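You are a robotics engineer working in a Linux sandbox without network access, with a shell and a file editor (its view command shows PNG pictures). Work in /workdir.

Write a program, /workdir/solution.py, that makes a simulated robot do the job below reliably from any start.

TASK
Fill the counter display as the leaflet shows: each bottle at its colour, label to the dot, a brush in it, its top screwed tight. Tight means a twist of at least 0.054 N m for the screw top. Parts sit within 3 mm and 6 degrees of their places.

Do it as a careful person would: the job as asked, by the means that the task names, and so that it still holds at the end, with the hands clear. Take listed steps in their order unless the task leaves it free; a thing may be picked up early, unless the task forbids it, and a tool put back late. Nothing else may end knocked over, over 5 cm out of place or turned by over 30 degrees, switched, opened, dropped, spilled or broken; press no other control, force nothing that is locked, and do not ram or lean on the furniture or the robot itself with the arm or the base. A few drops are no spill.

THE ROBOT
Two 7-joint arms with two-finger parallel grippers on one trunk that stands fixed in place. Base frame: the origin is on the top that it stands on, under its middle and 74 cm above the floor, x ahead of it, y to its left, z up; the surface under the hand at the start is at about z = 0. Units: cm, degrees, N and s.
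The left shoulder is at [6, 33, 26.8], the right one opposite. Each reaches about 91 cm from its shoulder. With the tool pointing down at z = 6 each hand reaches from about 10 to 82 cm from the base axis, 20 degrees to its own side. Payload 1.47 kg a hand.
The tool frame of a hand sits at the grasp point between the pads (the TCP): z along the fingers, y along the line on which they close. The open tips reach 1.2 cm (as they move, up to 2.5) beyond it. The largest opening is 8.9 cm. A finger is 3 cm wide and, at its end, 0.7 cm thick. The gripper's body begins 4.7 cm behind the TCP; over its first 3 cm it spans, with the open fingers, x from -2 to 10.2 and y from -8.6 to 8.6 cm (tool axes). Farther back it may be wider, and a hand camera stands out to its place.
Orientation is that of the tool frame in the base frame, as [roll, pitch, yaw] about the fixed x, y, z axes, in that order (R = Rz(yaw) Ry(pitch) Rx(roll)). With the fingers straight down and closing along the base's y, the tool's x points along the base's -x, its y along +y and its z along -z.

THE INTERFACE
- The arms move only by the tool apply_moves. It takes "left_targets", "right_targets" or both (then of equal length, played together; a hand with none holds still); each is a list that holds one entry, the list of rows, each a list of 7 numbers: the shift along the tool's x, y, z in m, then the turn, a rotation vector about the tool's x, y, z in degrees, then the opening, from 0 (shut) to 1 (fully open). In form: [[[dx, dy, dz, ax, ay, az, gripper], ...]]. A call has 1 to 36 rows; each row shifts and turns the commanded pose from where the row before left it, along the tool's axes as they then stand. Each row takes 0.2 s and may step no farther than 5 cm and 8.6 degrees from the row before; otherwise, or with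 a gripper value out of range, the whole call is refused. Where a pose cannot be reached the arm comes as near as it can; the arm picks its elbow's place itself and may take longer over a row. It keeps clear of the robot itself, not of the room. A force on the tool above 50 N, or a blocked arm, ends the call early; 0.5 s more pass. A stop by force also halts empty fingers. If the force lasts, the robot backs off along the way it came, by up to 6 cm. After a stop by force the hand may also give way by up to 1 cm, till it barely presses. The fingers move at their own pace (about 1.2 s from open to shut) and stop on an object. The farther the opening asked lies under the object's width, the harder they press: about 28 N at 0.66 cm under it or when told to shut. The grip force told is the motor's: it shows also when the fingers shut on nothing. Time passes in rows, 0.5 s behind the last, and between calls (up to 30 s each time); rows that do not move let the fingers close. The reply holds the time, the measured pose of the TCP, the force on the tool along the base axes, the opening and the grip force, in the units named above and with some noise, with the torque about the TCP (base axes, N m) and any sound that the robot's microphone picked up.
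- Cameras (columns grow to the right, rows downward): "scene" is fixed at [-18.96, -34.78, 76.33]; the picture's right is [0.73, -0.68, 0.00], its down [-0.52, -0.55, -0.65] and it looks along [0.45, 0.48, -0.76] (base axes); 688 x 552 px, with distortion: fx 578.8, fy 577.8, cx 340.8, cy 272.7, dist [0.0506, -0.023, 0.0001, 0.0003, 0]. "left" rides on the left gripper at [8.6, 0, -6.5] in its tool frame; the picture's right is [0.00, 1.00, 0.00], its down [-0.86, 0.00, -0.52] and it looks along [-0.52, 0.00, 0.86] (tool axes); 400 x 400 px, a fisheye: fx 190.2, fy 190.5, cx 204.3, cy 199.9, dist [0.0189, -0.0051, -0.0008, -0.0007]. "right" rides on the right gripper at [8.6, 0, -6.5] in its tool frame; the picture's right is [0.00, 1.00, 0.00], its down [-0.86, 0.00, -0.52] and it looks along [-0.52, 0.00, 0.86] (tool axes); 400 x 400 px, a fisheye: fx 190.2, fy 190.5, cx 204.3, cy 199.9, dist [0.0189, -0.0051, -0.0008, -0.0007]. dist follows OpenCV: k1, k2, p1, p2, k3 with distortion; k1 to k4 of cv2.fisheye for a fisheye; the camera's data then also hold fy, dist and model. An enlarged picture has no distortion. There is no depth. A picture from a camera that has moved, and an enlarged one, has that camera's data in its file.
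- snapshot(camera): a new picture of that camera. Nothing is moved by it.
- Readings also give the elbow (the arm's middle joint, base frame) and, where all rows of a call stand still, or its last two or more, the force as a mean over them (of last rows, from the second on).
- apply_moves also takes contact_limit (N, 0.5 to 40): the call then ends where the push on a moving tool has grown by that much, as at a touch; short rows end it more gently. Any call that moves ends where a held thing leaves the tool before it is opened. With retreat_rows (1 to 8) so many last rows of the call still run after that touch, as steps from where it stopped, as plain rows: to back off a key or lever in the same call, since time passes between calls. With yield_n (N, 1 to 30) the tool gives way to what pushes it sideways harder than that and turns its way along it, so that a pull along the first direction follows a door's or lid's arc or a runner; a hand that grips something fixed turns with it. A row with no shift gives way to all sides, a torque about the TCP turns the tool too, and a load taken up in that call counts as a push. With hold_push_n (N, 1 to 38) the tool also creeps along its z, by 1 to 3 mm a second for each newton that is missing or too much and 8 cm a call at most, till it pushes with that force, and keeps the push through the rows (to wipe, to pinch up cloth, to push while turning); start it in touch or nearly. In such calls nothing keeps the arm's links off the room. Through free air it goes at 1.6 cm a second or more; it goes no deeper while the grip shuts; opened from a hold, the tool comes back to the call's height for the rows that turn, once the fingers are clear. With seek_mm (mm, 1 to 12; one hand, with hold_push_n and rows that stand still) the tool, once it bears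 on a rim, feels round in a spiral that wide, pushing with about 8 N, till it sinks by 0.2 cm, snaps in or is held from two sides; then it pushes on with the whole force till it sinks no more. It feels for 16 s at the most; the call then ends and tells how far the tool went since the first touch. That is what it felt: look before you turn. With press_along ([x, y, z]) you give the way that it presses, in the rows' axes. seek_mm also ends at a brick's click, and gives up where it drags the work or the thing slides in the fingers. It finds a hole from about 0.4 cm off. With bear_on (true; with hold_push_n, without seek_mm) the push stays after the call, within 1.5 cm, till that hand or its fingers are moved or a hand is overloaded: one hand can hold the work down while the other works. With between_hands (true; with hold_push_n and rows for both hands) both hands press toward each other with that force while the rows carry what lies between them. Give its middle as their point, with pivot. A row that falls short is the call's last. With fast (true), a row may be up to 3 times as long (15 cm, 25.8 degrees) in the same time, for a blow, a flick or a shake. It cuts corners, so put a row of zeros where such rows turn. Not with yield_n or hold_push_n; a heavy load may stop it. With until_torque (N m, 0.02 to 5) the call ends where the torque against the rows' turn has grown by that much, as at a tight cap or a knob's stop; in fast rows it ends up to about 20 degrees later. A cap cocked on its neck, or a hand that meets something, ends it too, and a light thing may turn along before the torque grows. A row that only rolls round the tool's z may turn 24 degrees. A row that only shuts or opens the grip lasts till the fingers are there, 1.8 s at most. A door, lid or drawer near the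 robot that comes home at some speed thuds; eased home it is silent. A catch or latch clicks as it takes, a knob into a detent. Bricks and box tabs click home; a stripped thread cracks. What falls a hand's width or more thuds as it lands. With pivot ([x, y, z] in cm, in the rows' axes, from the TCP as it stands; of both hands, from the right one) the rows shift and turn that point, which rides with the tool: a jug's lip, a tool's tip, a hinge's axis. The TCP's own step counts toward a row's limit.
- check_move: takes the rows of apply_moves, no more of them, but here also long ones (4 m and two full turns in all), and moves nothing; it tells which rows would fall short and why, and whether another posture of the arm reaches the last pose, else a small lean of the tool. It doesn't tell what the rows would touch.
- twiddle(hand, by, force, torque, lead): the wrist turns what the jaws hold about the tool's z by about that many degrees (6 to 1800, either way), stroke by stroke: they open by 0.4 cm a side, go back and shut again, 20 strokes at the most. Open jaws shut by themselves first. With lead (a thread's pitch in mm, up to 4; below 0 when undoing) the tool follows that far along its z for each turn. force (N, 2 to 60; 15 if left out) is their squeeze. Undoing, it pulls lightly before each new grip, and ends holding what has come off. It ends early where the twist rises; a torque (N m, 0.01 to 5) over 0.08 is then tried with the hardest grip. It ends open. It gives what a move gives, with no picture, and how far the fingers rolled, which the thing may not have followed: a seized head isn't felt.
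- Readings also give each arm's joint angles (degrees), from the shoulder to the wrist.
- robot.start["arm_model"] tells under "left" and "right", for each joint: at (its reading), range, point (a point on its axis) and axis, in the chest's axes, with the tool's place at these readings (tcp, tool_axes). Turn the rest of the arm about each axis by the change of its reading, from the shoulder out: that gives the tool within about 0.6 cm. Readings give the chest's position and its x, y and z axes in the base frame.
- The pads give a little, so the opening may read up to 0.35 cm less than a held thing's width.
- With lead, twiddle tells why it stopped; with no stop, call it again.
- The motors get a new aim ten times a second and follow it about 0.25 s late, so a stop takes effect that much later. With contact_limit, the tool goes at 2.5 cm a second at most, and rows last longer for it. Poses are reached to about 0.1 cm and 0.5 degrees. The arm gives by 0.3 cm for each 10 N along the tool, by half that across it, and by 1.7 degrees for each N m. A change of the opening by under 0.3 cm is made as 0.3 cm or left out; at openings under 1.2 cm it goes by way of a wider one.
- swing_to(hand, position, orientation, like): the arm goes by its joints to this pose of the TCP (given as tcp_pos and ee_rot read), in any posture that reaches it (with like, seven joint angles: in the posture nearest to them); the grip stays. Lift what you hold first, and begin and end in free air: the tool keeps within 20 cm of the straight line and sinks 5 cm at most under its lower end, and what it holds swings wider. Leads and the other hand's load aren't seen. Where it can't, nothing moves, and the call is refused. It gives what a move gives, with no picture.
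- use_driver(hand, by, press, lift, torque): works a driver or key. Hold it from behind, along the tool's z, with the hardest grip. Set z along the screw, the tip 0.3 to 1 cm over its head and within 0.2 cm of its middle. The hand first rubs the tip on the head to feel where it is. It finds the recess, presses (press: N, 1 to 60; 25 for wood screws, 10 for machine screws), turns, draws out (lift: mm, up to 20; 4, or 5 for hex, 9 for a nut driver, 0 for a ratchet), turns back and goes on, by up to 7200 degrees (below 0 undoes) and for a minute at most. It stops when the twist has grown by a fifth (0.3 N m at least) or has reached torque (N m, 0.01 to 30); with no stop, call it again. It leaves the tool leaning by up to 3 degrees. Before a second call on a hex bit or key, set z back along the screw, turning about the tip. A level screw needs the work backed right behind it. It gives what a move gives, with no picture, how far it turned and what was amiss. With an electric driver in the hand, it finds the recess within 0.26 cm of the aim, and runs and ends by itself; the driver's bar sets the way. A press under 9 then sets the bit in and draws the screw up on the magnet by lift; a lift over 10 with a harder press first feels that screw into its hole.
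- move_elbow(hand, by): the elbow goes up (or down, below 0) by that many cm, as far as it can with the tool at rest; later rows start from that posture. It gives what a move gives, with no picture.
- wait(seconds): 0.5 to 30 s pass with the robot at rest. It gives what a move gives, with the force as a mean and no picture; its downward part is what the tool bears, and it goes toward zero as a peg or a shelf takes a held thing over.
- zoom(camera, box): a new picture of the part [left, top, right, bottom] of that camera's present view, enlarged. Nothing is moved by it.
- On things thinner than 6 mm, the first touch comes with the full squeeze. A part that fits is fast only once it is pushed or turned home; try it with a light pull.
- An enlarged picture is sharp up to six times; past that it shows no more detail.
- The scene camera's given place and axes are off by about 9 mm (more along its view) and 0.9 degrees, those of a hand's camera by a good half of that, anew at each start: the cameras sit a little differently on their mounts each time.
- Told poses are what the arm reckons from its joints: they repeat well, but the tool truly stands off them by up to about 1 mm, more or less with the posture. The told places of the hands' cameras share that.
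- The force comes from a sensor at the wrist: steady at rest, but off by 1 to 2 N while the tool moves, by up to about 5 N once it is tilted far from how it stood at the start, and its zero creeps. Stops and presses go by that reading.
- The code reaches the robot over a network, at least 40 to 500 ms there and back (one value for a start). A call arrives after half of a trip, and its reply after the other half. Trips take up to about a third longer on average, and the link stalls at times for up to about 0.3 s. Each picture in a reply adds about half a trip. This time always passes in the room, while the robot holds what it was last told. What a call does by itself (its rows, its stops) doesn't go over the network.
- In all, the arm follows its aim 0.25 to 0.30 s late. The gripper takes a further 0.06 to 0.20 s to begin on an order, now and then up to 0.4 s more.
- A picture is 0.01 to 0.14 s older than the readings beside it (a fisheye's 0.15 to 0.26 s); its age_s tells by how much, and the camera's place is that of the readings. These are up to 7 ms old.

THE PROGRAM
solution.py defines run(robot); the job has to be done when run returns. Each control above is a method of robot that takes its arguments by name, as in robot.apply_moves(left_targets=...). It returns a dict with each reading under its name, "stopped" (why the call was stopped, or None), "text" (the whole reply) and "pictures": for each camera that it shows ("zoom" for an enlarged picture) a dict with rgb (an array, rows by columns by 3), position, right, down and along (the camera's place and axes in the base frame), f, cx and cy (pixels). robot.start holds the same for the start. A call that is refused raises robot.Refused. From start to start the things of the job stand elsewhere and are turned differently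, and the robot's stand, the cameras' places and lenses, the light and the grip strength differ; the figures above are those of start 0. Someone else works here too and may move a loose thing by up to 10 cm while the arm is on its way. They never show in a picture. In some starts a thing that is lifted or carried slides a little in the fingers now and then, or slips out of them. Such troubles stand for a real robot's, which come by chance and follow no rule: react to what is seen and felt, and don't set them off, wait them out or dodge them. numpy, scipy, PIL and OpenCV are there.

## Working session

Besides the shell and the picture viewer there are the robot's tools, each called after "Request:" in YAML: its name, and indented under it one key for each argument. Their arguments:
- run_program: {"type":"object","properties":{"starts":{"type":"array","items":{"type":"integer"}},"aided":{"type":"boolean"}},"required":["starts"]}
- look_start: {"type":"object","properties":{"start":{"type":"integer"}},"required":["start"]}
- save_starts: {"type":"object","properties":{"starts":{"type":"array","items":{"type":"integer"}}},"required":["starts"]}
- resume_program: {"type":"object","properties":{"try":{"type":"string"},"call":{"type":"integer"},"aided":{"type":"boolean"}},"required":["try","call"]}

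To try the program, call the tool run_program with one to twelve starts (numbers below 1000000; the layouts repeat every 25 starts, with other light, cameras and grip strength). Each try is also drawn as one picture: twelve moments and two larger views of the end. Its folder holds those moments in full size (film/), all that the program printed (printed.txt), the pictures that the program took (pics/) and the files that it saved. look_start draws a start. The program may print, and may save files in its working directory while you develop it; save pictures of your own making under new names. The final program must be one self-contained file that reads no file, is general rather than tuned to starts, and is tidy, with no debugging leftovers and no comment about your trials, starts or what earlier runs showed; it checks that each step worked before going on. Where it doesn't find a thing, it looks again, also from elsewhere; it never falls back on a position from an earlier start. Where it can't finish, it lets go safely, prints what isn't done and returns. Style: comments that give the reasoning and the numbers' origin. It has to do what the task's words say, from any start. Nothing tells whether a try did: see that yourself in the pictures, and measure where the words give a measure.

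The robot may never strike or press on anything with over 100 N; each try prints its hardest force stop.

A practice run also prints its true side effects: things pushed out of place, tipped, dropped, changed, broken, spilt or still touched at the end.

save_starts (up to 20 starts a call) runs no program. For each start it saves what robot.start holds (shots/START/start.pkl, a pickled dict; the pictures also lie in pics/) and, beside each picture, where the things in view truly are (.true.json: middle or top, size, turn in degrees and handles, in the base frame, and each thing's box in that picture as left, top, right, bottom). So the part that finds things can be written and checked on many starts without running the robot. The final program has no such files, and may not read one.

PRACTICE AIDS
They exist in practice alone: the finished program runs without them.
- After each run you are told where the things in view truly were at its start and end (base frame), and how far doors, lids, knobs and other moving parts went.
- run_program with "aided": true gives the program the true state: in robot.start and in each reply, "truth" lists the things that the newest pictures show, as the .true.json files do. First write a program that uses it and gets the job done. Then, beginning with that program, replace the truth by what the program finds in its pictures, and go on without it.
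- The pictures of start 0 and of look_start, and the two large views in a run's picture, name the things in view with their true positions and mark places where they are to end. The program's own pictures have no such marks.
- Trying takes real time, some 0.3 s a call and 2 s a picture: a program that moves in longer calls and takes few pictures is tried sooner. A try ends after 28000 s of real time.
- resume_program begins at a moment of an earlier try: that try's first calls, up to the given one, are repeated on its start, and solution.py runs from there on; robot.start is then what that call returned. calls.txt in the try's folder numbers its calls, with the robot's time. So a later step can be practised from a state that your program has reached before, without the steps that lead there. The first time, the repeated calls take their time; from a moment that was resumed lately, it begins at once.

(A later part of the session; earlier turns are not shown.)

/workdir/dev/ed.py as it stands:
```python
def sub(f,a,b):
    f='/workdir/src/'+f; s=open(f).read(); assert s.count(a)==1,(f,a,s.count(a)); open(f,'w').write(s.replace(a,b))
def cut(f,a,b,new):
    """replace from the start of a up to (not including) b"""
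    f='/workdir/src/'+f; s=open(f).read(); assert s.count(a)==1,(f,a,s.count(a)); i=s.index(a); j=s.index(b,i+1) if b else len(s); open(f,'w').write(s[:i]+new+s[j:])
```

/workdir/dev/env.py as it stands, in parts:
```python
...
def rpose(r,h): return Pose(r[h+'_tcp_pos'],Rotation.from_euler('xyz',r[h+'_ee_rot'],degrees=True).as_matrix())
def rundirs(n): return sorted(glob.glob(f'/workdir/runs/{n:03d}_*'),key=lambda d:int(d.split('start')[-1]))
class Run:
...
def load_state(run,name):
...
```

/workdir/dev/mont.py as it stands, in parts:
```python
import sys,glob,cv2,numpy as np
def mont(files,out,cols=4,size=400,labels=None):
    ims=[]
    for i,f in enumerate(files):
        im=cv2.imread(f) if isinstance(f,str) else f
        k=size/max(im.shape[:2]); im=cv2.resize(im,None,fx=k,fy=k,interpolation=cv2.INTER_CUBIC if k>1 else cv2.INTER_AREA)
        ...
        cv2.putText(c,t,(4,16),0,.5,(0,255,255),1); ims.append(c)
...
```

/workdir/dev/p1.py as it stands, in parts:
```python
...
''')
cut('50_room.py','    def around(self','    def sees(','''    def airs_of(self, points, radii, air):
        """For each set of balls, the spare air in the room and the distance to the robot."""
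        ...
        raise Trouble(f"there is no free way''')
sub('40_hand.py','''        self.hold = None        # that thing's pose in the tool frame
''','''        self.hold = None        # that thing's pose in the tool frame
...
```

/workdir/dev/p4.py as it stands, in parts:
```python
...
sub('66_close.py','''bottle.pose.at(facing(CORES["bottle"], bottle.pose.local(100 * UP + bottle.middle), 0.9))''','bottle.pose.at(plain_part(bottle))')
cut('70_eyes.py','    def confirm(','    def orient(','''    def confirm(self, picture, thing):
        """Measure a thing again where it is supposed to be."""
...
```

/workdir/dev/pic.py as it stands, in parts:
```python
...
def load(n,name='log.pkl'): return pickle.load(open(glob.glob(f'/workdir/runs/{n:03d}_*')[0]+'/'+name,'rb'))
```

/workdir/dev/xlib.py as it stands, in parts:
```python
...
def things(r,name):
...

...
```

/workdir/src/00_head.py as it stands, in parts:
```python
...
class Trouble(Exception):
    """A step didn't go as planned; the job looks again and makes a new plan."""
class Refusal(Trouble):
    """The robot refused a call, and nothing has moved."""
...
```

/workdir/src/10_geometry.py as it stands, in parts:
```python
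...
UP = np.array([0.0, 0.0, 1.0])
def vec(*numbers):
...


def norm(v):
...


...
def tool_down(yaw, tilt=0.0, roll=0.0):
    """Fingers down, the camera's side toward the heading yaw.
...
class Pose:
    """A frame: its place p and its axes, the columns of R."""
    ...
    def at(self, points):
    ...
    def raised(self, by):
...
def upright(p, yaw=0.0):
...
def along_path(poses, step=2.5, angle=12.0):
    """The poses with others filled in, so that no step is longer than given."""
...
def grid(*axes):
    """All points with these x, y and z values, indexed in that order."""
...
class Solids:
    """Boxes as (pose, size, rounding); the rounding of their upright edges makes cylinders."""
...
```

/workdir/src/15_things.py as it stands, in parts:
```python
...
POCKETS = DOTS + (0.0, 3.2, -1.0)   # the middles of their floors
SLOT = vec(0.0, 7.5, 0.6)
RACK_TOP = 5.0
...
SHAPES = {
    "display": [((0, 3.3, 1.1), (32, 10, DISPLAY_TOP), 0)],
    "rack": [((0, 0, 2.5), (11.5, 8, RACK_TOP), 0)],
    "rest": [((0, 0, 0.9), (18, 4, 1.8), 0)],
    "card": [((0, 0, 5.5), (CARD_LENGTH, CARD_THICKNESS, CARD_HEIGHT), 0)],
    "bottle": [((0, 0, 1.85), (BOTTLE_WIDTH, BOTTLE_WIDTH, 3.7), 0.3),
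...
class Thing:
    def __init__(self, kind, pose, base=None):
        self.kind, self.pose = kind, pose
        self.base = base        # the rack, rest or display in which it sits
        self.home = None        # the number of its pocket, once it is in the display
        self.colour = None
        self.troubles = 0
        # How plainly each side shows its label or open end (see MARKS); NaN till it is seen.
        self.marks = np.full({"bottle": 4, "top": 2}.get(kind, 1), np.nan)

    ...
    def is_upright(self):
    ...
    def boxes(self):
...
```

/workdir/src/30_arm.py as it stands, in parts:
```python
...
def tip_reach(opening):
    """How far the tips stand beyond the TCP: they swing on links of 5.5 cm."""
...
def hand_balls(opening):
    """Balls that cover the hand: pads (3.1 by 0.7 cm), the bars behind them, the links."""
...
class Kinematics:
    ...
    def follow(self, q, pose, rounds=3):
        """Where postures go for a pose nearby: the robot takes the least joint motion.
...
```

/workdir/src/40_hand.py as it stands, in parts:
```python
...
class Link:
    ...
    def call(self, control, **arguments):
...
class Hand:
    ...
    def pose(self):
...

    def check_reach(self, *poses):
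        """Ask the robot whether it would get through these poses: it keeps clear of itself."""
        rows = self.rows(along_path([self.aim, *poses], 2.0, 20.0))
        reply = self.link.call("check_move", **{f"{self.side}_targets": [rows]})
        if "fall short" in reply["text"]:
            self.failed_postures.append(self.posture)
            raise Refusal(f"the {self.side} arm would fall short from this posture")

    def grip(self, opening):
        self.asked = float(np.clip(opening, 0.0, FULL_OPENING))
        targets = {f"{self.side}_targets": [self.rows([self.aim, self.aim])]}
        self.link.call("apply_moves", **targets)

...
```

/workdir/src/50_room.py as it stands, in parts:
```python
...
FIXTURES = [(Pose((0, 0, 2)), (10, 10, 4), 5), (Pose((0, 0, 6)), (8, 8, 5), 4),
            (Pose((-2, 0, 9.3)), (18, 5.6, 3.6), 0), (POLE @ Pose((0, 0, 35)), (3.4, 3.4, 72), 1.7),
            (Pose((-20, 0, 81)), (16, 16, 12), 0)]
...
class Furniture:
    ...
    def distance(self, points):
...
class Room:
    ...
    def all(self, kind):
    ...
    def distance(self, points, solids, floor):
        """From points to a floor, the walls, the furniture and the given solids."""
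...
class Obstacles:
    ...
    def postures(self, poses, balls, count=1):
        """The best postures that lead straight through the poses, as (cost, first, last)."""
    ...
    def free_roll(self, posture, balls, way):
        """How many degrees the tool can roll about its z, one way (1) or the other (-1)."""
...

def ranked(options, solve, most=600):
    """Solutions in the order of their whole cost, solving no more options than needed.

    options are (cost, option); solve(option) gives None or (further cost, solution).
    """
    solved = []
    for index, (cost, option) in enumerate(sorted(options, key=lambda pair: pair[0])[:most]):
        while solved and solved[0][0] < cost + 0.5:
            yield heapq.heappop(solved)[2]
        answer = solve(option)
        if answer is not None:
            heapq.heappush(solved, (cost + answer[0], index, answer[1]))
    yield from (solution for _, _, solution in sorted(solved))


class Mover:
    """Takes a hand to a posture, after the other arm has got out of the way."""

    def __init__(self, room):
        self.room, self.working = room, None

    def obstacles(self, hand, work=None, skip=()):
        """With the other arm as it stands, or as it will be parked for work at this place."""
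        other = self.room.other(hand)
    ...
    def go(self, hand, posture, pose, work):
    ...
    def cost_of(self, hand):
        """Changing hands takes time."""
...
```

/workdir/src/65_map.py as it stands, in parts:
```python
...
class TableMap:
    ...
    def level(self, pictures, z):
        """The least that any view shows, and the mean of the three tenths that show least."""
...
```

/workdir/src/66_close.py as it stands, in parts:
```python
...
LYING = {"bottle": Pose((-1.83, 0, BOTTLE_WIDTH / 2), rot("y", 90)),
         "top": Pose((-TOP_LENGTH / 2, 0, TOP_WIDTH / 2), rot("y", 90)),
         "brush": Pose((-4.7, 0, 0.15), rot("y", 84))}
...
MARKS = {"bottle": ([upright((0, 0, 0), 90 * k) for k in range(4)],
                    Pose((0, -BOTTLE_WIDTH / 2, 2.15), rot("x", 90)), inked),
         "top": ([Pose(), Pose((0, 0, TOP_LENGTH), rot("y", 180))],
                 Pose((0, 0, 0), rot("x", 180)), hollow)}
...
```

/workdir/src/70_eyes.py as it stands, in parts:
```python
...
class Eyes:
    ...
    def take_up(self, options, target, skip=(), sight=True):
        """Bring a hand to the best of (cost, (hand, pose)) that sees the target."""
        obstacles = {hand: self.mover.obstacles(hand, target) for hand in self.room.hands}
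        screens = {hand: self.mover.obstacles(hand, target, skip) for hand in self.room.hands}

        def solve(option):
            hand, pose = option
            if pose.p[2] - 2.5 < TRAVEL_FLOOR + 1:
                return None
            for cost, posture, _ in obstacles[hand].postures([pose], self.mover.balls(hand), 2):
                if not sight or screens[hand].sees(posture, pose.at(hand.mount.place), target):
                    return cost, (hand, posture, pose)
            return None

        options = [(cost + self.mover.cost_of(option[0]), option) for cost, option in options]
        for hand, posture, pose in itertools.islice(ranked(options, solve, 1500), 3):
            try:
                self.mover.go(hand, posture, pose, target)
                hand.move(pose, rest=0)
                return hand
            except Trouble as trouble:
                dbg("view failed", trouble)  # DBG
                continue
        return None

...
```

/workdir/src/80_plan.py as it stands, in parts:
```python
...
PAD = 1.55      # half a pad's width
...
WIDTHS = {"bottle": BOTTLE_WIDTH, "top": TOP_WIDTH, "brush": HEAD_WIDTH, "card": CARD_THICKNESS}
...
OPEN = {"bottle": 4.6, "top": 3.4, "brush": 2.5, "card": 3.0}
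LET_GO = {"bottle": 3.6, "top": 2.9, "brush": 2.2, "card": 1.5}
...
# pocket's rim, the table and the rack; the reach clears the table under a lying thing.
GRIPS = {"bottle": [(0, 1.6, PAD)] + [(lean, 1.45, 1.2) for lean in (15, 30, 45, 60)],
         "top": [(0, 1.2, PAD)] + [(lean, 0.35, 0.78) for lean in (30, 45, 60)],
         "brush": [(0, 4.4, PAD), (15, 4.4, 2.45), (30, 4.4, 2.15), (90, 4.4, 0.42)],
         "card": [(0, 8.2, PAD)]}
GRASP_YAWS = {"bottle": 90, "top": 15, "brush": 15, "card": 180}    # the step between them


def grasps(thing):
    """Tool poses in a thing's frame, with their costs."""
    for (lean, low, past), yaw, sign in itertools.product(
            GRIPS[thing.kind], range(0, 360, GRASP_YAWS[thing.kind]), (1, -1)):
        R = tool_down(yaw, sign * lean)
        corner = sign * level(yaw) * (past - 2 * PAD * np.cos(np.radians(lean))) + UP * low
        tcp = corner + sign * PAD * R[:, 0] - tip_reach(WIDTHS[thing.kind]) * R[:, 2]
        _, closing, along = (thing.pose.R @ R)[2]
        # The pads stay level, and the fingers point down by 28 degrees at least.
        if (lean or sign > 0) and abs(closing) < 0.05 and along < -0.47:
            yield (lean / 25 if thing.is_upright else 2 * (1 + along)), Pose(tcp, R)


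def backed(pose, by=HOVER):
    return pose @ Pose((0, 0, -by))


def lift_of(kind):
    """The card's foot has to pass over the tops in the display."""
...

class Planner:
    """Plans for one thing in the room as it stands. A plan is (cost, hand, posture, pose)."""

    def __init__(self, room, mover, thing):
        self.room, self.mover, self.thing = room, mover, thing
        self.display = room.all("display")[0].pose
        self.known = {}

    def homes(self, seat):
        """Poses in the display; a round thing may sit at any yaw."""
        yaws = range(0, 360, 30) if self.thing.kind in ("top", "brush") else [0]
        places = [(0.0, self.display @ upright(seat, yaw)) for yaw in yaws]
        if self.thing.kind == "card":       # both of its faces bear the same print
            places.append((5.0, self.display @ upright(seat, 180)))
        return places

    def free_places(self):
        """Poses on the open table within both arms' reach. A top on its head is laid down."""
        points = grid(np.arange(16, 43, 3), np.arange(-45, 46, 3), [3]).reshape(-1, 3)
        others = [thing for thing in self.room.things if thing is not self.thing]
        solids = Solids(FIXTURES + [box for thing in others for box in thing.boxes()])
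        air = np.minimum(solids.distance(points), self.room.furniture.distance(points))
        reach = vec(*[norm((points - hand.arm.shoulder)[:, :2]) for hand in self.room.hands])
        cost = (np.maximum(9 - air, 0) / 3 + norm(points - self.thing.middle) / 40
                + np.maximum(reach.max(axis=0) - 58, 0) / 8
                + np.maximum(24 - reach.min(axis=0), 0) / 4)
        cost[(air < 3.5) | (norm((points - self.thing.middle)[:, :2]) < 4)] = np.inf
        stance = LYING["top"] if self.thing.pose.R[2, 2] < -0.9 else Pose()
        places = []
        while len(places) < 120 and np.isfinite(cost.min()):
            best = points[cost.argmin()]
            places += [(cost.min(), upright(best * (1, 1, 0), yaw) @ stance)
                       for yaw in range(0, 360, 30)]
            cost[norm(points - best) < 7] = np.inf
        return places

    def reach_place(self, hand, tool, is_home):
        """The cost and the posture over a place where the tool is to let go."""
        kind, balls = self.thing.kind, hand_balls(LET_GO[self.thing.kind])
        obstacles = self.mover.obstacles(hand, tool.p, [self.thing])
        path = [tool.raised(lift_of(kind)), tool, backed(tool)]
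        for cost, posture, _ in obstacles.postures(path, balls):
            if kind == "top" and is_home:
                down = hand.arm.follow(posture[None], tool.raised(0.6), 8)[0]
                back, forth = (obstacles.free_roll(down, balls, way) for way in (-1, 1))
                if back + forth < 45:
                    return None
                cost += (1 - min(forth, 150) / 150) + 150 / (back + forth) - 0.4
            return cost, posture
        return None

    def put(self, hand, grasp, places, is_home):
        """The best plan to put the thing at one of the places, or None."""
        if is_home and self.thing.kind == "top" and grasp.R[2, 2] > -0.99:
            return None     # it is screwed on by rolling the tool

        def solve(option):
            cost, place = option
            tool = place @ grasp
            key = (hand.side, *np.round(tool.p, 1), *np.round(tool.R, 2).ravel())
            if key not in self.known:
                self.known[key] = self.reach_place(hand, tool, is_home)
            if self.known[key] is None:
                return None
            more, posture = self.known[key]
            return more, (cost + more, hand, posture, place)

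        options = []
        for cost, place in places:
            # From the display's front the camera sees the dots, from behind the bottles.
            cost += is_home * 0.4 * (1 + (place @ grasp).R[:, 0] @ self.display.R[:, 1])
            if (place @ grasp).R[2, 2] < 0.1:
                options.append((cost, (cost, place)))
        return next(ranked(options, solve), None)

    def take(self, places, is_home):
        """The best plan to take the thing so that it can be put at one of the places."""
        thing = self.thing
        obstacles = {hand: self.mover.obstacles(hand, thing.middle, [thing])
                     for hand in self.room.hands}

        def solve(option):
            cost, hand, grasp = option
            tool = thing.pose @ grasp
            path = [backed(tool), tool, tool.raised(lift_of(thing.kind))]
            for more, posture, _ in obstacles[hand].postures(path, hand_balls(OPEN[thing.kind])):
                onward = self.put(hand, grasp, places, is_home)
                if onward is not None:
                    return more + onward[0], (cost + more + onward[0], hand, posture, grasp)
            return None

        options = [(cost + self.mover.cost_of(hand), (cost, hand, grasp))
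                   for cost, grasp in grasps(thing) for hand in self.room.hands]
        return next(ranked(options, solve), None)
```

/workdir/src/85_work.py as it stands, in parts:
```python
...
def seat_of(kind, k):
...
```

View /workdir/view/a.png

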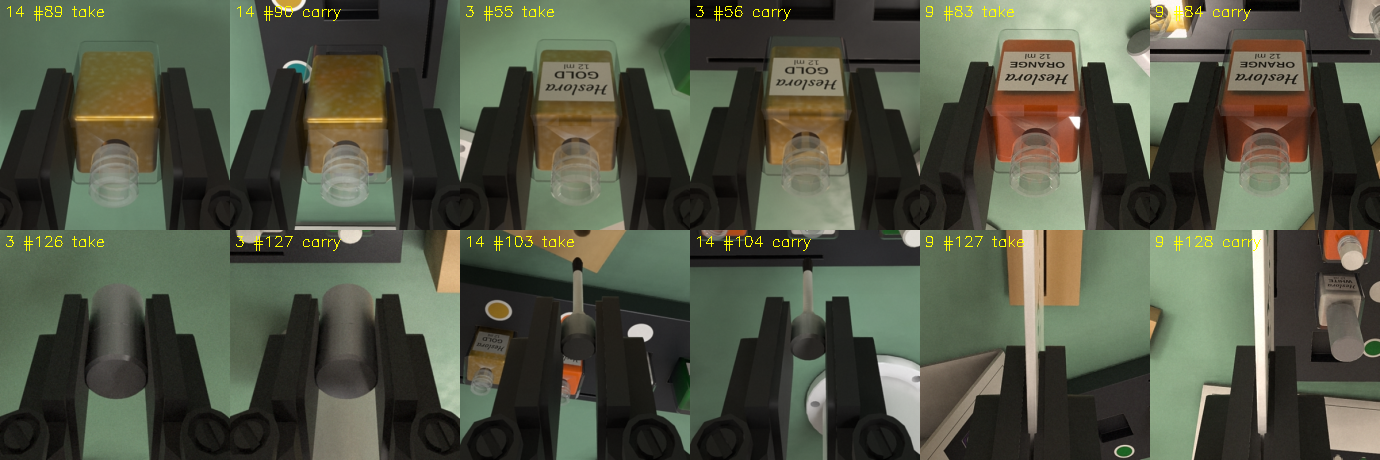

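```bash
cd /workdir; grep -l "twiddle\|seek_mm" runs/*/solution.py | tr '\n' ' '; echo; grep -h "twiddle\|seek_mm" runs/*/solution.py | sort | uniq -c | cut -c1-220; grep -h -i "twiddle" runs/*/calls.txt | head -8 | cut -c1-200;  grep -h -i -A2 "twiddle\|stroke" runs/0[01]*/printed.txt | head -30 | cut -c1-330
```

```text
runs/008_start13/solution.py runs/015_start13/solution.py 
      1         r=L.call('apply_moves',right_targets=[[[0,0,0,0,0,0,0]]*3],hold_push_n=6,seek_mm=4); h.aim=h.pose; sh(('seek',dx,dy),0); print(r['text'].split('\n')[-2:]); up()
      1         r=x.upd(robot.twiddle(hand=h,by=90,force=15,torque=.07,lead=3)); x.show(h,'tw'); tr(held(x,h,'tw',3),'screw top',pk)
60 99.2 s twiddle
62 107.5 s twiddle
64 116.2 s twiddle
66 137.1 s twiddle
68 151.2 s twiddle
70 171.9 s twiddle
72 185.6 s twiddle
74 213.3 s twiddle
tw t 99.2 [23.86, -8.11, 9.37] [179.9, 0.2, -89.9] F [0.3, -0.1, 0.4] T [0.01, 0.05, 0.01] w 2.88 0.1 None ['fingers rolled: 90.0', 'strokes: 2']
   TRUE screw top {'centre': [12.5, 10.0, 1.0], 'yaw': 140.0, 'tilt': 90, 'foot_top_z': [0.0, 1.9]}
tw t 107.5 [23.87, -8.11, 9.29] [180.0, 0.1, 179.8] F [-0.1, 0.1, 0.5] T [-0.02, -0.01, 0.01] w 2.88 0.1 None ['fingers rolled: 90.0', 'strokes: 2']
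   TRUE screw top {'centre': [12.5, 10.0, 1.0], 'yaw': 140.0, 'tilt': 90, 'foot_top_z': [0.0, 1.9]}
tw t 116.2 [23.87, -8.15, 9.21] [-179.8, 0.0, 89.9] F [0.0, 0.1, 0.4] T [-0.03, 0.0, 0.01] w 2.88 0.0 None ['fingers rolled: 90.0', 'strokes: 2']
   TRUE screw top {'centre': [12.5, 10.0, 1.0], 'yaw': 140.0, 'tilt': 90, 'foot_top_z': [0.0, 1.9]}
tw t 137.1 [23.89, -8.22, 9.17] [-179.7, 0.1, 119.9] F [0.1, 0.2, 0.3] T [-0.03, 0.02, 0.01] w 2.84 0.1 None ['fingers rolled: 90.0', 'strokes: 2']
   TRUE screw top {'centre': [12.5, 10.0, 1.0], 'yaw': 140.0, 'tilt': 90, 'foot_top_z': [0.0, 1.9]}
tw t 151.2 [23.93, -8.18, 9.05] [-179.6, 0.2, 90.3] F [-0.2, -0.1, 0.2] T [0.01, -0.03, 0.01] w 2.88 0.1 None ['fingers rolled: 90.0', 'strokes: 2']
   TRUE screw top {'centre': [12.5, 10.0, 1.0], 'yaw': 140.0, 'tilt': 90, 'foot_top_z': [0.0, 1.9]}
tw t 171.9 [23.94, -8.16, 8.92] [-179.6, -0.4, 120.5] F [0.1, 0.1, 0.1] T [-0.02, 0.01, 0.0] w 2.84 0.2 None ['fingers rolled: 90.0', 'strokes: 2']
   TRUE screw top {'centre': [12.5, 10.0, 1.0], 'yaw': 140.0, 'tilt': 90, 'foot_top_z': [0.0, 1.9]}
tw t 185.6 [23.93, -8.17, 8.96] [-179.5, 0.0, 90.4] F [0.0, 0.1, 0.3] T [-0.03, 0.0, 0.01] w 2.88 0.1 None ['fingers rolled: 90.0', 'strokes: 2']
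   TRUE screw top {'centre': [12.5, 10.0, 1.0], 'yaw': 140.0, 'tilt': 90, 'foot_top_z': [0.0, 1.9]}
tw t 213.3 [24.01, -8.22, 8.86] [-179.4, -0.3, 120.0] F [-0.1, 0.1, 0.4] T [-0.01, -0.02, 0.0] w 2.84 0.0 the twist at the wrist rose to the torque asked for ['fingers rolled: 62.0', 'strokes: 3', 'stopped: the twist at the wrist rose to the torque asked for']
   TRUE screw top {'centre': [12.5, 10.0, 1.0], 'yaw': 140.0, 'tilt': 90, 'foot_top_z': [0.0, 1.9]}
tw t 231.7 [24.0, -8.24, 8.84] [-179.5, -0.3, 111.7] F [0.2, 0.1, 0.2] T [-0.01, 0.03, 0.0] w 2.88 0.1 the twist at the wrist rose to the torque asked for ['fingers rolled: 2.0', 'strokes: 2', 'stopped: the twist at the wrist rose to the torque asked for']
   TRUE screw top {'centre': [12.5, 10.0, 1.0], 'yaw': 140.0, 'tilt': 90, 'foot_top_z': [0.0, 1.9]}
tw t 250.2 [23.98, -8.22, 8.78] [179.9, -0.6, 164.9] F [0.5, 0.3, 0.3] T [-0.04, 0.06, 0.0] w 2.84 0.1 the twist at the wrist rose to the torque asked for ['fingers rolled: 2.0', 'strokes: 2', 'stopped: the twist at the wrist rose to the torque asked for']
   TRUE screw top {'centre': [12.5, 10.0, 1.0], 'yaw': 140.0, 'tilt': 90, 'foot_top_z': [0.0, 1.9]}
tw t 262.7 [24.0, -8.18, 8.75] [179.9, -0.6, 157.8] F [0.3, 0.1, 0.7] T [-0.02, 0.03, 0.0] w 2.88 0.0 the twist at the wrist rose to the torque asked for ['fingers rolled: 2.0', 'strokes: 2', 'stopped: the twist at the wrist rose to the torque asked for']
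   TRUE screw top {'centre': [12.5, 10.0, 1.0], 'yaw': 140.0, 'tilt': 90, 'foot_top_z': [0.0, 1.9]}
tw t 275.2 [24.01, -8.18, 8.73] [-179.9, -0.6, 151.7] F [0.1, 0.1, 0.6] T [-0.01, 0.0, 0.0] w 2.88 0.1 the twist at the wrist rose to the torque asked for ['fingers rolled: 2.0', 'strokes: 2', 'stopped: the twist at the wrist rose to the torque asked for']
   TRUE screw top {'centre': [12.5, 10.0, 1.0], 'yaw': 140.0, 'tilt': 90, 'foot_top_z': [0.0, 1.9]}
tw t 287.7 [23.95, -8.19, 8.71] [-179.8, -0.5, 143.9] F [0.2, 0.3, 0.6] T [-0.05, 0.03, 0.0] w 2.88 0.0 the twist at the wrist rose to the torque asked for ['fingers rolled: 2.0', 'strokes: 2', 'stopped: the twist at the wrist rose to the torque asked for']
   TRUE screw top {'centre': [12.5, 10.0, 1.0], 'yaw': 140.0, 'tilt': 90, 'foot_top_z': [0.0, 1.9]}
tw t 300.1 [23.92, -8.17, 8.71] [-179.6, -0.2, 132.6] F [0.1, 0.3, 0.8] T [-0.05, 0.0, 0.0] w 2.88 0.0 the twist at the wrist rose to the torque asked for ['fingers rolled: 2.0', 'strokes: 2', 'stopped: the twist at the wrist rose to the torque asked for']
   TRUE screw top {'centre': [12.5, 10.0, 1.0], 'yaw': 140.0, 'tilt': 90, 'foot_top_z': [0.0, 1.9]}
99.21601867675781
```

```bash
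cd /workdir; grep -h -i -A1 "seek" runs/015_start13/printed.txt | head -20 | cut -c1-400; grep -h "fall short" runs/02*/trace.txt | head -3 | cut -c1-500; grep -h "TEXT check_move" runs/022*/trace.txt | cut -c5- | sort | uniq -c | sort -rn | head -4 | cut -c1-300
```

```text
('seek', 0.15, 0.15) 145.6 [-0.28 -0.   -1.39] [179.6, -2.4, 95.3] [-0.1 -2.3  7.2] False [([23.2, -0.6, 1.1], -85.0, 0), ([27.4, -0.1, 7.1], -85.0, 4)]
['chest position: [-0.01, 0.0, 26.79]', 'chest axes: [[1.0, 0.0, 0.0001], [0.0, 1.0, 0.0], [-0.0001, 0.0, 1.0]]']
('seek', -0.1, -0.2) 165.8 [-0.12 -0.25 -1.96] [179.3, 0.8, 98.3] [1.2 0.  7.5] False [([23.2, -0.6, 1.1], -85.0, 0), ([27.3, -0.4, 7.7], -82.0, 1)]
['chest position: [-0.01, 0.0, 26.79]', 'chest axes: [[1.0, 0.0, 0.0001], [0.0, 1.0, 0.0], [-0.0001, 0.0, 1.0]]']
18   TEXT check_move ["left hand would fall short: row 22, 23, 24, 25, 26, 27, 28, 29, 30 (row 22: the arm would meet the robot's body; short by 0.6 cm and 0.0 degrees; no clear posture reaches the last pose from here; it d"]
18   TEXT check_move ["left hand would fall short: row 24, 25, 26, 27, 28, 29, 30 (row 24: the arm would meet the robot's body; short by 0.6 cm and 0.0 degrees; no clear posture reaches the last pose from here)"]
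18   TEXT check_move ["left hand would fall short: row 30, 31 (row 30: the arm would meet the robot's body; short by 0.5 cm and 0.0 degrees; no clear posture reaches the last pose from here)"]
     92   TEXT check_move ['every row is in reach']
     14    TEXT check_move ['every row is in reach']
```

```bash
cd /workdir/dev; cp -r ../src ../src_bak1; python3 - <<'EOF'
from ed import *
sub('15_things.py','SLOT = vec(0.0, 7.5, 0.6)','SLOT = vec(0.0, 7.42, 0.8)')
sub('15_things.py','''        self.colour = None
''','''        self.colour = None
        self.is_tight = False
''')
cut('40_hand.py','    def check_reach(','    def grip(','''    def reaches(self, *poses):
        """Ask the robot whether it would get through these poses: it keeps clear of itself."""
        rows = self.rows(along_path([self.aim, *poses], 2.0, 20.0))
        reply = self.link.call("check_move", **{f"{self.side}_targets": [rows]})
        return "fall short" not in reply["text"]

    def check_reach(self, *poses):
        if not self.reaches(*poses):
            self.failed_postures.append(self.posture)
            raise Refusal(f"the {self.side} arm would fall short from this posture")

    def seek(self, width):
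        """From a touch on a rim, feel round in a spiral till the load sinks in."""
        targets = {f"{self.side}_targets": [self.rows([self.aim] * 3)]}
        self.link.call("apply_moves", **targets, hold_push_n=5, seek_mm=10 * width,
                       press_along=(-UP @ self.aim.R).tolist())
        self.aim = self.pose

''')

cut('80_plan.py','GRIPS = {"bottle"','GRASP_YAWS','''GRIPS = {"bottle": [(0, 1.6, PAD)] + [(lean, 1.45, 1.2) for lean in (15, 38, 58, 90)],
         "top": [(0, 1.2, PAD), (38, 0.35, 0.78), (58, 0.35, 0.78), (90, 0.15, 0.78)],
         "brush": [(0, 4.4, PAD), (15, 4.4, 2.45), (30, 4.4, 2.15), (90, 4.4, 0.42)],
         "card": [(0, 8.2, PAD)]}
''')
cut('80_plan.py','def grasps(thing):','def backed','''def is_upright(pose):
    return pose.R[2, 2] > 0.9


def grasps(kind, pose):
    """Tool poses in the frame of a thing that stands or lies so, with their costs."""
    for (lean, low, past), yaw, sign in itertools.product(
            GRIPS[kind], range(0, 360, GRASP_YAWS[kind]), (1, -1)):
        R = tool_down(yaw, sign * lean)
        corner = sign * level(yaw) * (past - 2 * PAD * np.cos(np.radians(lean))) + UP * low
        tcp = corner + sign * PAD * R[:, 0] - tip_reach(WIDTHS[kind]) * R[:, 2]
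        _, closing, along = (pose.R @ R)[2]
        # The pads stay level, and the fingers point down by 28 degrees at least.
        if (lean or sign > 0) and abs(closing) < 0.05 and along < -0.47:
            yield (lean / 25 if is_upright(pose) else 2 * (1 + along)), Pose(tcp, R)


''')
cut('80_plan.py','class Planner:',None,'''class Planner:
    """Plans for one thing in the room as it stands, or as if the thing had another pose.

    A thing goes home, to its seat in the display, if some grasp allows that. Else it is
    stood on the open table to be taken anew; if it lies so that even that can't be done,
    it is first laid down elsewhere.
    """

    def __init__(self, room, mover, thing, seat, pose=None):
        self.room, self.mover, self.thing, self.seat = room, mover, thing, seat
        self.kind, self.pose = thing.kind, pose or thing.pose
        self.display = room.all("display")[0].pose
        self.known = {}

    def goals(self):
        goals = ["home"] if self.thing.is_oriented else []
        goals += ["stand"] if self.kind in ("bottle", "top") else []
        return goals + (["lie"] if self.kind in LYING and not is_upright(self.pose) else [])

    def remember(self, name, pose, find):
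        key = (name, *np.round(pose.p, 1), *np.round(pose.R, 2).ravel())
        if key not in self.known:
            self.known[key] = find()
        return self.known[key]

    def homes(self):
        """Poses in the display; a round thing may sit at any yaw."""
        yaws = range(0, 360, 30) if self.kind in ("top", "brush") else [0]
        places = [(0.0, self.display @ upright(self.seat, yaw)) for yaw in yaws]
        if self.kind == "card":     # both of its faces bear the same print
            places.append((5.0, self.display @ upright(self.seat, 180)))
        return places

    def free_places(self, stance):
        """Poses on the open table, best within both arms' reach."""
        points = grid(np.arange(13, 43, 3), np.arange(-45, 46, 3), [3]).reshape(-1, 3)
        others = [thing for thing in self.room.things if thing is not self.thing]
        solids = Solids(FIXTURES + [box for thing in others for box in thing.boxes()])
        air = np.minimum(solids.distance(points), self.room.furniture.distance(points))
        reach = vec(*[norm((points - hand.arm.shoulder)[:, :2]) for hand in self.room.hands])
        way = norm((points - self.pose.p)[:, :2])
        cost = (np.maximum(9 - air, 0) / 3 + way / 40 + np.maximum(reach.max(axis=0) - 58, 0) / 8
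                + np.maximum(24 - reach.min(axis=0), 0) / 4)
        cost[air < 3.5] = np.inf
        if is_upright(self.pose):
            cost[way < 4] = np.inf
        places = []
        while len(places) < 180 and np.isfinite(cost.min()):
            best = points[cost.argmin()]
            places += [(cost.min(), upright(best * (1, 1, 0), yaw) @ stance)
                       for yaw in range(0, 360, 30)]
            cost[norm(points - best) < 7] = np.inf
        return places

    def places(self, goal):
        if goal == "home":
            return self.homes()
        stance = LYING[self.kind] if goal == "lie" else Pose()
        return self.remember("places", stance, lambda: self.free_places(stance))

    def leads_on(self, place, goal):
        """Whether the thing can make its next move from this place."""
        if self.kind == "top" and goal == "stand":
            place = upright(place.p)
        planner = Planner(self.room, self.mover, self.thing, self.seat, place)
        onward = "stand" if goal == "lie" and self.kind != "brush" else "home"
        return self.remember("onward", place, lambda: planner.take(onward) is not None)

    def reach_place(self, hand, tool, goal):
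        """The cost and the posture over a place where the tool is to let go."""
        balls = hand_balls(LET_GO[self.kind])
        obstacles = self.remember(hand, Pose(tool.p), lambda: self.mover.obstacles(
            hand, tool.p, [self.thing]))
        path = [tool.raised(lift_of(self.kind)), tool, backed(tool)]
        for cost, posture, _ in obstacles.postures(path, balls):
            if self.kind == "top" and goal == "home":
                down = hand.arm.follow(posture[None], tool.raised(0.6), 8)[0]
                back, forth = (obstacles.free_roll(down, balls, way) for way in (-1, 1))
                if back + forth < 45:
                    return None
                cost += (1 - min(forth, 150) / 150) + 150 / (back + forth) - 0.4
            return cost, posture
        return None

    def put(self, hand, grasp, goal, look_ahead=True):
        """The best (cost, posture, place) to put the thing down with this grasp, or None."""
        if goal == "home" and self.kind == "top" and grasp.R[2, 2] > -0.99:
            return None     # it is screwed on by rolling the tool

        def solve(option):
            cost, place = option
            tool = place @ grasp
            reached = self.remember((hand, goal), tool, lambda: self.reach_place(hand, tool, goal))
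            if reached is None or (look_ahead and goal != "home" and not self.leads_on(place, goal)):
                return None
            return reached[0], (cost + reached[0], reached[1], place)

        options = []
        for cost, place in self.places(goal):
            R = place.R @ grasp.R
            if goal == "home":
                # From the display's front the camera sees the dots, from behind the bottles.
                cost += 0.4 * (1 + R[:, 0] @ self.display.R[:, 1])
            if R[2, 2] < (0.1 if goal == "home" else -0.47):
                options.append((cost, (cost, place)))
        return next(ranked(options, solve), None)

    def take(self, goal):
        """The best (hand, posture, grasp) to take the thing with for a goal, or None."""
        middle = self.pose.at(SHAPES[self.kind][0][0])
        obstacles = {hand: self.mover.obstacles(hand, middle, [self.thing])
                     for hand in self.room.hands}

        def solve(option):
            hand, grasp = option
            tool = self.pose @ grasp
            path = [backed(tool), tool, tool.raised(lift_of(self.kind))]
            for cost, posture, _ in obstacles[hand].postures(path, hand_balls(OPEN[self.kind])):
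                onward = self.put(hand, grasp, goal)
                if onward is not None:
                    return cost + onward[0], (hand, posture, grasp)
            return None

        options = [(cost + self.mover.cost_of(hand), (hand, grasp))
                   for cost, grasp in grasps(self.kind, self.pose) for hand in self.room.hands]
        return next(ranked(options, solve), None)

''')
EOF
cat > u5.py <<'EOF'
from env import *
for d,nm in (('022_start14','trouble_805'),('022_start0','seen'),('022_start9','seen'),('022_start3','seen')):
    job=load_state('/workdir/runs/'+d,nm); room=job.room
    for b in room.all('bottle'): room.things.remove(b)
    for th in room.all('top'):
        th.marks[:]=2
        for flip in ([0,1] if th.kind=='top' and not th.is_upright else [0]):
            if flip: th.pose=th.pose@MARKS['top'][0][1]
            t0=time.time(); pl=Planner(room,job.mover,th,seat_of(th.kind,2))
            for g in pl.goals():
                plan=pl.take(g)
                if plan: break
            put=plan and pl.put(plan[0],plan[2],g)
            print(d[-2:],th.middle.round()[:2],int(th.is_upright),g,plan and (plan[0].side,int(np.degrees(np.arccos(-plan[2].R[2,2]*.99999))),'cam %.1f'%(th.pose@plan[2]).R[2,0],round(put[0],1),put[2].p.round()[:2].tolist()),'%.1fs'%(time.time()-t0))
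EOF
python3 u5.py
```

```text
Still running in the background as job /tmp/bash_jobs.1000/83a3988819ae (pid 4976).
```

```bash
cat /tmp/bash_jobs.1000/83a3988819ae/stdout; ps aux | grep u5 | head -3
```

```text
agent     5001  0.0  0.0   4320  2640 ?        S    19:57   0:00 grep u5
```

```bash
kill -- -$(cat /tmp/bash_jobs.1000/83a3988819ae/pid); cd /workdir/dev; python3 - <<'EOF'
from ed import *
cut('80_plan.py','    def leads_on(','    def reach_place','''    def leads_on(self, place, goal):
        """Whether the thing can make its next move from this place."""
        if goal == "home":
            return True
        if self.kind == "top" and goal == "stand":
            place = upright(place.p)
        planner = Planner(self.room, self.mover, self.thing, self.seat, place)
        planner.known = self.known
        onward = "stand" if goal == "lie" and self.kind != "brush" else "home"
        return self.remember("onward", place, lambda: any(planner.takes(onward, hasty=True)))

''')
cut('80_plan.py','    def put(',None,'''    def puts(self, hand, grasp, goal, hasty=False):
        """Each (cost, posture, place) that puts the thing down with this grasp, the best first."""
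        def solve(option):
            cost, place = option
            tool = place @ grasp
            reached = self.remember((hand, goal), tool, lambda: self.reach_place(hand, tool, goal))
            return reached and (reached[0], (cost + reached[0], reached[1], place))

        options = []
        for cost, place in self.places(goal):
            R = place.R @ grasp.R
            if goal != "home":
                is_fit = R[2, 2] < -0.47
            else:
                # A top is screwed on by rolling the tool.
                is_fit = R[2, 2] < (-0.99 if self.kind == "top" else 0.1)
                # From the display's front the camera sees the dots, from behind the bottles.
                cost += 0.4 * (1 + R[:, 0] @ self.display.R[:, 1])
            if is_fit:
                options.append((cost, (cost, place)))
        return ranked(options, solve, np.inf if hasty else 0.5 + (goal != "home"))

    def takes(self, goal, hasty=False):
        """Each (hand, posture, grasp) with which the thing can be put at a goal, the best first."""
        middle = self.pose.at(SHAPES[self.kind][0][0])
        obstacles = {hand: self.mover.obstacles(hand, middle, [self.thing])
                     for hand in self.room.hands}

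        def solve(option):
            hand, grasp = option
            tool = self.pose @ grasp
            path = [backed(tool), tool, tool.raised(lift_of(self.kind))]
            for cost, posture, _ in obstacles[hand].postures(path, hand_balls(OPEN[self.kind])):
                for more, _, _ in self.puts(hand, grasp, goal, hasty):
                    return cost + more, (hand, posture, grasp)
            return None

        options = [(cost + self.mover.cost_of(hand), (hand, grasp))
                   for cost, grasp in grasps(self.kind, self.pose) for hand in self.room.hands]
        return ranked(options, solve, np.inf if hasty else 0.5)

    def best_put(self, hand, grasp, goal):
        """The best (posture, place) from which the thing can go on, or None."""
        for _, posture, place in itertools.islice(self.puts(hand, grasp, goal), 30):
            if self.leads_on(place, goal):
                return posture, place
        return None

    def best_take(self):
        for goal in self.goals():
            for hand, posture, grasp in itertools.islice(self.takes(goal), 6):
                if self.best_put(hand, grasp, goal):
                    return hand, posture, grasp
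        raise Trouble(f"no hand can take the {self.kind}")

''')
sub('80_plan.py','return self.remember("places", stance, lambda: self.free_places(stance))','return self.remember(("places", goal), self.pose, lambda: self.free_places(stance))')
cut('50_room.py','def ranked(','class Mover','''def ranked(options, solve, usual=0.5):
    """Solutions in the order of their whole cost, solving no more options than needed.

    options are (cost, option); solve(option) gives None or (further cost, solution). An
    option that is still unsolved is taken to have the usual further cost.
    """
    solved = []
    for index, (cost, option) in enumerate(sorted(options, key=lambda pair: pair[0])[:1500]):
        while solved and solved[0][0] < cost + usual:
            yield heapq.heappop(solved)[2]
        answer = solve(option)
        if answer is not None:
            heapq.heappush(solved, (cost + answer[0], index, answer[1]))
    yield from (solution for _, _, solution in sorted(solved))


''')
sub('70_eyes.py','ranked(options, solve, 1500)','ranked(options, solve)')
EOF
cat > u5.py <<'EOF'
from env import *
for d,nm in (('022_start14','trouble_805'),('022_start0','seen'),('022_start9','seen'),('022_start3','seen')):
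    job=load_state('/workdir/runs/'+d,nm); room=job.room
    for b in room.all('bottle'): room.things.remove(b)
    for th in room.all('top'):
        th.marks[:]=2
        for flip in ([0,1] if th.kind=='top' and not th.is_upright else [0]):
            if flip: th.pose=th.pose@MARKS['top'][0][1]
            t0=time.time(); pl=Planner(room,job.mover,th,seat_of(th.kind,2))
            try: plan=pl.best_take()
            except Trouble: plan=None
            for g in pl.goals():
                put=plan and pl.best_put(plan[0],plan[2],g)
                if put: break
            print(d[-2:],th.middle.round()[:2],int(th.is_upright),g,plan and (plan[0].side,int(np.degrees(np.arccos(-plan[2].R[2,2]*.99999))),'cam %.1f'%(th.pose@plan[2]).R[2,0],put[1].p.round()[:2].tolist()),'%.1fs'%(time.time()-t0),flush=True)
EOF
timeout 240 python3 u5.py
```

```text
14 [38. 32.] 0 stand ('right', 58, 'cam -0.5', [13.0, -9.0]) 1.4s
14 [38. 32.] 0 lie None 0.1s
14 [26. 32.] 0 lie ('right', 90, 'cam 0.0', [40.0, 4.0]) 1.4s
14 [26. 32.] 0 lie None 0.3s
14 [16. 44.] 0 stand ('left', 58, 'cam -0.5', [28.0, 24.0]) 0.8s
14 [16. 44.] 0 lie None 0.2s
14 [32. 29.] 0 lie None 0.9s
14 [32. 29.] 0 stand ('left', 38, 'cam 0.8', [13.0, 0.0]) 1.0s
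14 [21. 41.] 0 stand ('left', 38, 'cam 0.8', [13.0, 0.0]) 0.9s
14 [21. 41.] 0 stand ('left', 38, 'cam 0.8', [13.0, 0.0]) 1.7s
14 [40. 51.] 0 lie None 0.1s
14 [40. 51.] 0 stand ('left', 38, 'cam 0.8', [13.0, 0.0]) 1.1s
t0 [26. 50.] 0 stand ('left', 38, 'cam 0.8', [13.0, -12.0]) 1.1s
t0 [26. 50.] 0 lie None 0.3s
t0 [42. 40.] 0 lie None 0.0s
t0 [42. 40.] 0 stand ('right', 58, 'cam -0.5', [13.0, -12.0]) 0.9s
t0 [30. 40.] 0 lie ('left', 90, 'cam 0.0', [37.0, 10.0]) 0.8s
t0 [30. 40.] 0 stand ('right', 58, 'cam -0.5', [13.0, -12.0]) 1.9s
t0 [21. 51.] 0 stand ('left', 38, 'cam 0.8', [13.0, -12.0]) 1.1s
t0 [21. 51.] 0 stand ('left', 58, 'cam -0.5', [31.0, -27.0]) 0.9s
t0 [21. 45.] 1 home ('left', 0, 'cam 0.0', [29.0, 23.0]) 1.7s
t0 [13. 43.] 1 home ('left', 0, 'cam 0.0', [29.0, 23.0]) 2.1s
t9 [33. 26.] 0 lie ('left', 90, 'cam 0.0', [31.0, 25.0]) 1.9s
t9 [33. 26.] 0 lie None 0.3s
t9 [35. 40.] 0 lie ('left', 90, 'cam 0.0', [30.0, -1.0]) 0.8s
t9 [35. 40.] 0 stand ('right', 58, 'cam -0.5', [28.0, -24.0]) 1.0s
t9 [ 2. 22.] 0 lie ('right', 90, 'cam 0.0', [31.0, 2.0]) 1.5s
t9 [ 2. 22.] 0 stand ('left', 58, 'cam -0.5', [28.0, -24.0]) 1.2s
t9 [30. 47.] 0 stand ('left', 58, 'cam -0.5', [28.0, -24.0]) 0.7s
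t9 [30. 47.] 0 stand ('left', 58, 'cam -0.5', [28.0, -24.0]) 0.8s
t9 [24. 44.] 0 stand ('left', 58, 'cam -0.5', [28.0, -24.0]) 0.8s
t9 [24. 44.] 0 stand ('left', 58, 'cam -0.5', [28.0, -24.0]) 0.6s
t9 [22. 27.] 1 home ('right', 0, 'cam 0.0', [29.0, 14.0]) 1.4s
t3 [31.  4.] 0 stand ('right', 58, 'cam -0.5', [37.0, -6.0]) 1.5s
t3 [31.  4.] 0 stand ('left', 58, 'cam -0.5', [37.0, -6.0]) 1.8s
t3 [36.  9.] 0 stand ('right', 58, 'cam -0.5', [28.0, 15.0]) 1.5s
t3 [36.  9.] 0 lie None 0.2s
t3 [ 39. -16.] 0 lie ('left', 90, 'cam 0.0', [37.0, -17.0]) 0.5s
t3 [ 39. -16.] 0 stand ('left', 58, 'cam -0.5', [37.0, -15.0]) 1.2s
t3 [22. -1.] 0 stand ('right', 58, 'cam -0.5', [37.0, -6.0]) 1.7s
t3 [22. -1.] 0 stand ('right', 58, 'cam -0.5', [25.0, 15.0]) 1.1s
t3 [11. -2.] 1 home ('right', 0, 'cam 0.0', [24.0, -24.0]) 2.0s
t3 [19.  6.] 1 home ('right', 0, 'cam 0.0', [24.0, -24.0]) 1.3s
```

```bash
cd /workdir; python3 - <<'EOF'
import json,glob,collections
c=collections.Counter()
for s in range(25):
    seen=[]
    for f in glob.glob(f'shots/{s}/pics/*.true.json'):
        d=json.load(open(f))
        for t in d.get('things',[]):
            if t['name'] in('screw top','square bottle') and t['centre'] not in seen: seen.append(t['centre']); c[t['name'],t['tilt']]+=1
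print(c)
EOF
```

```text
Counter({('square bottle', 0): 145, ('screw top', 90): 41, ('screw top', 0): 16})
```

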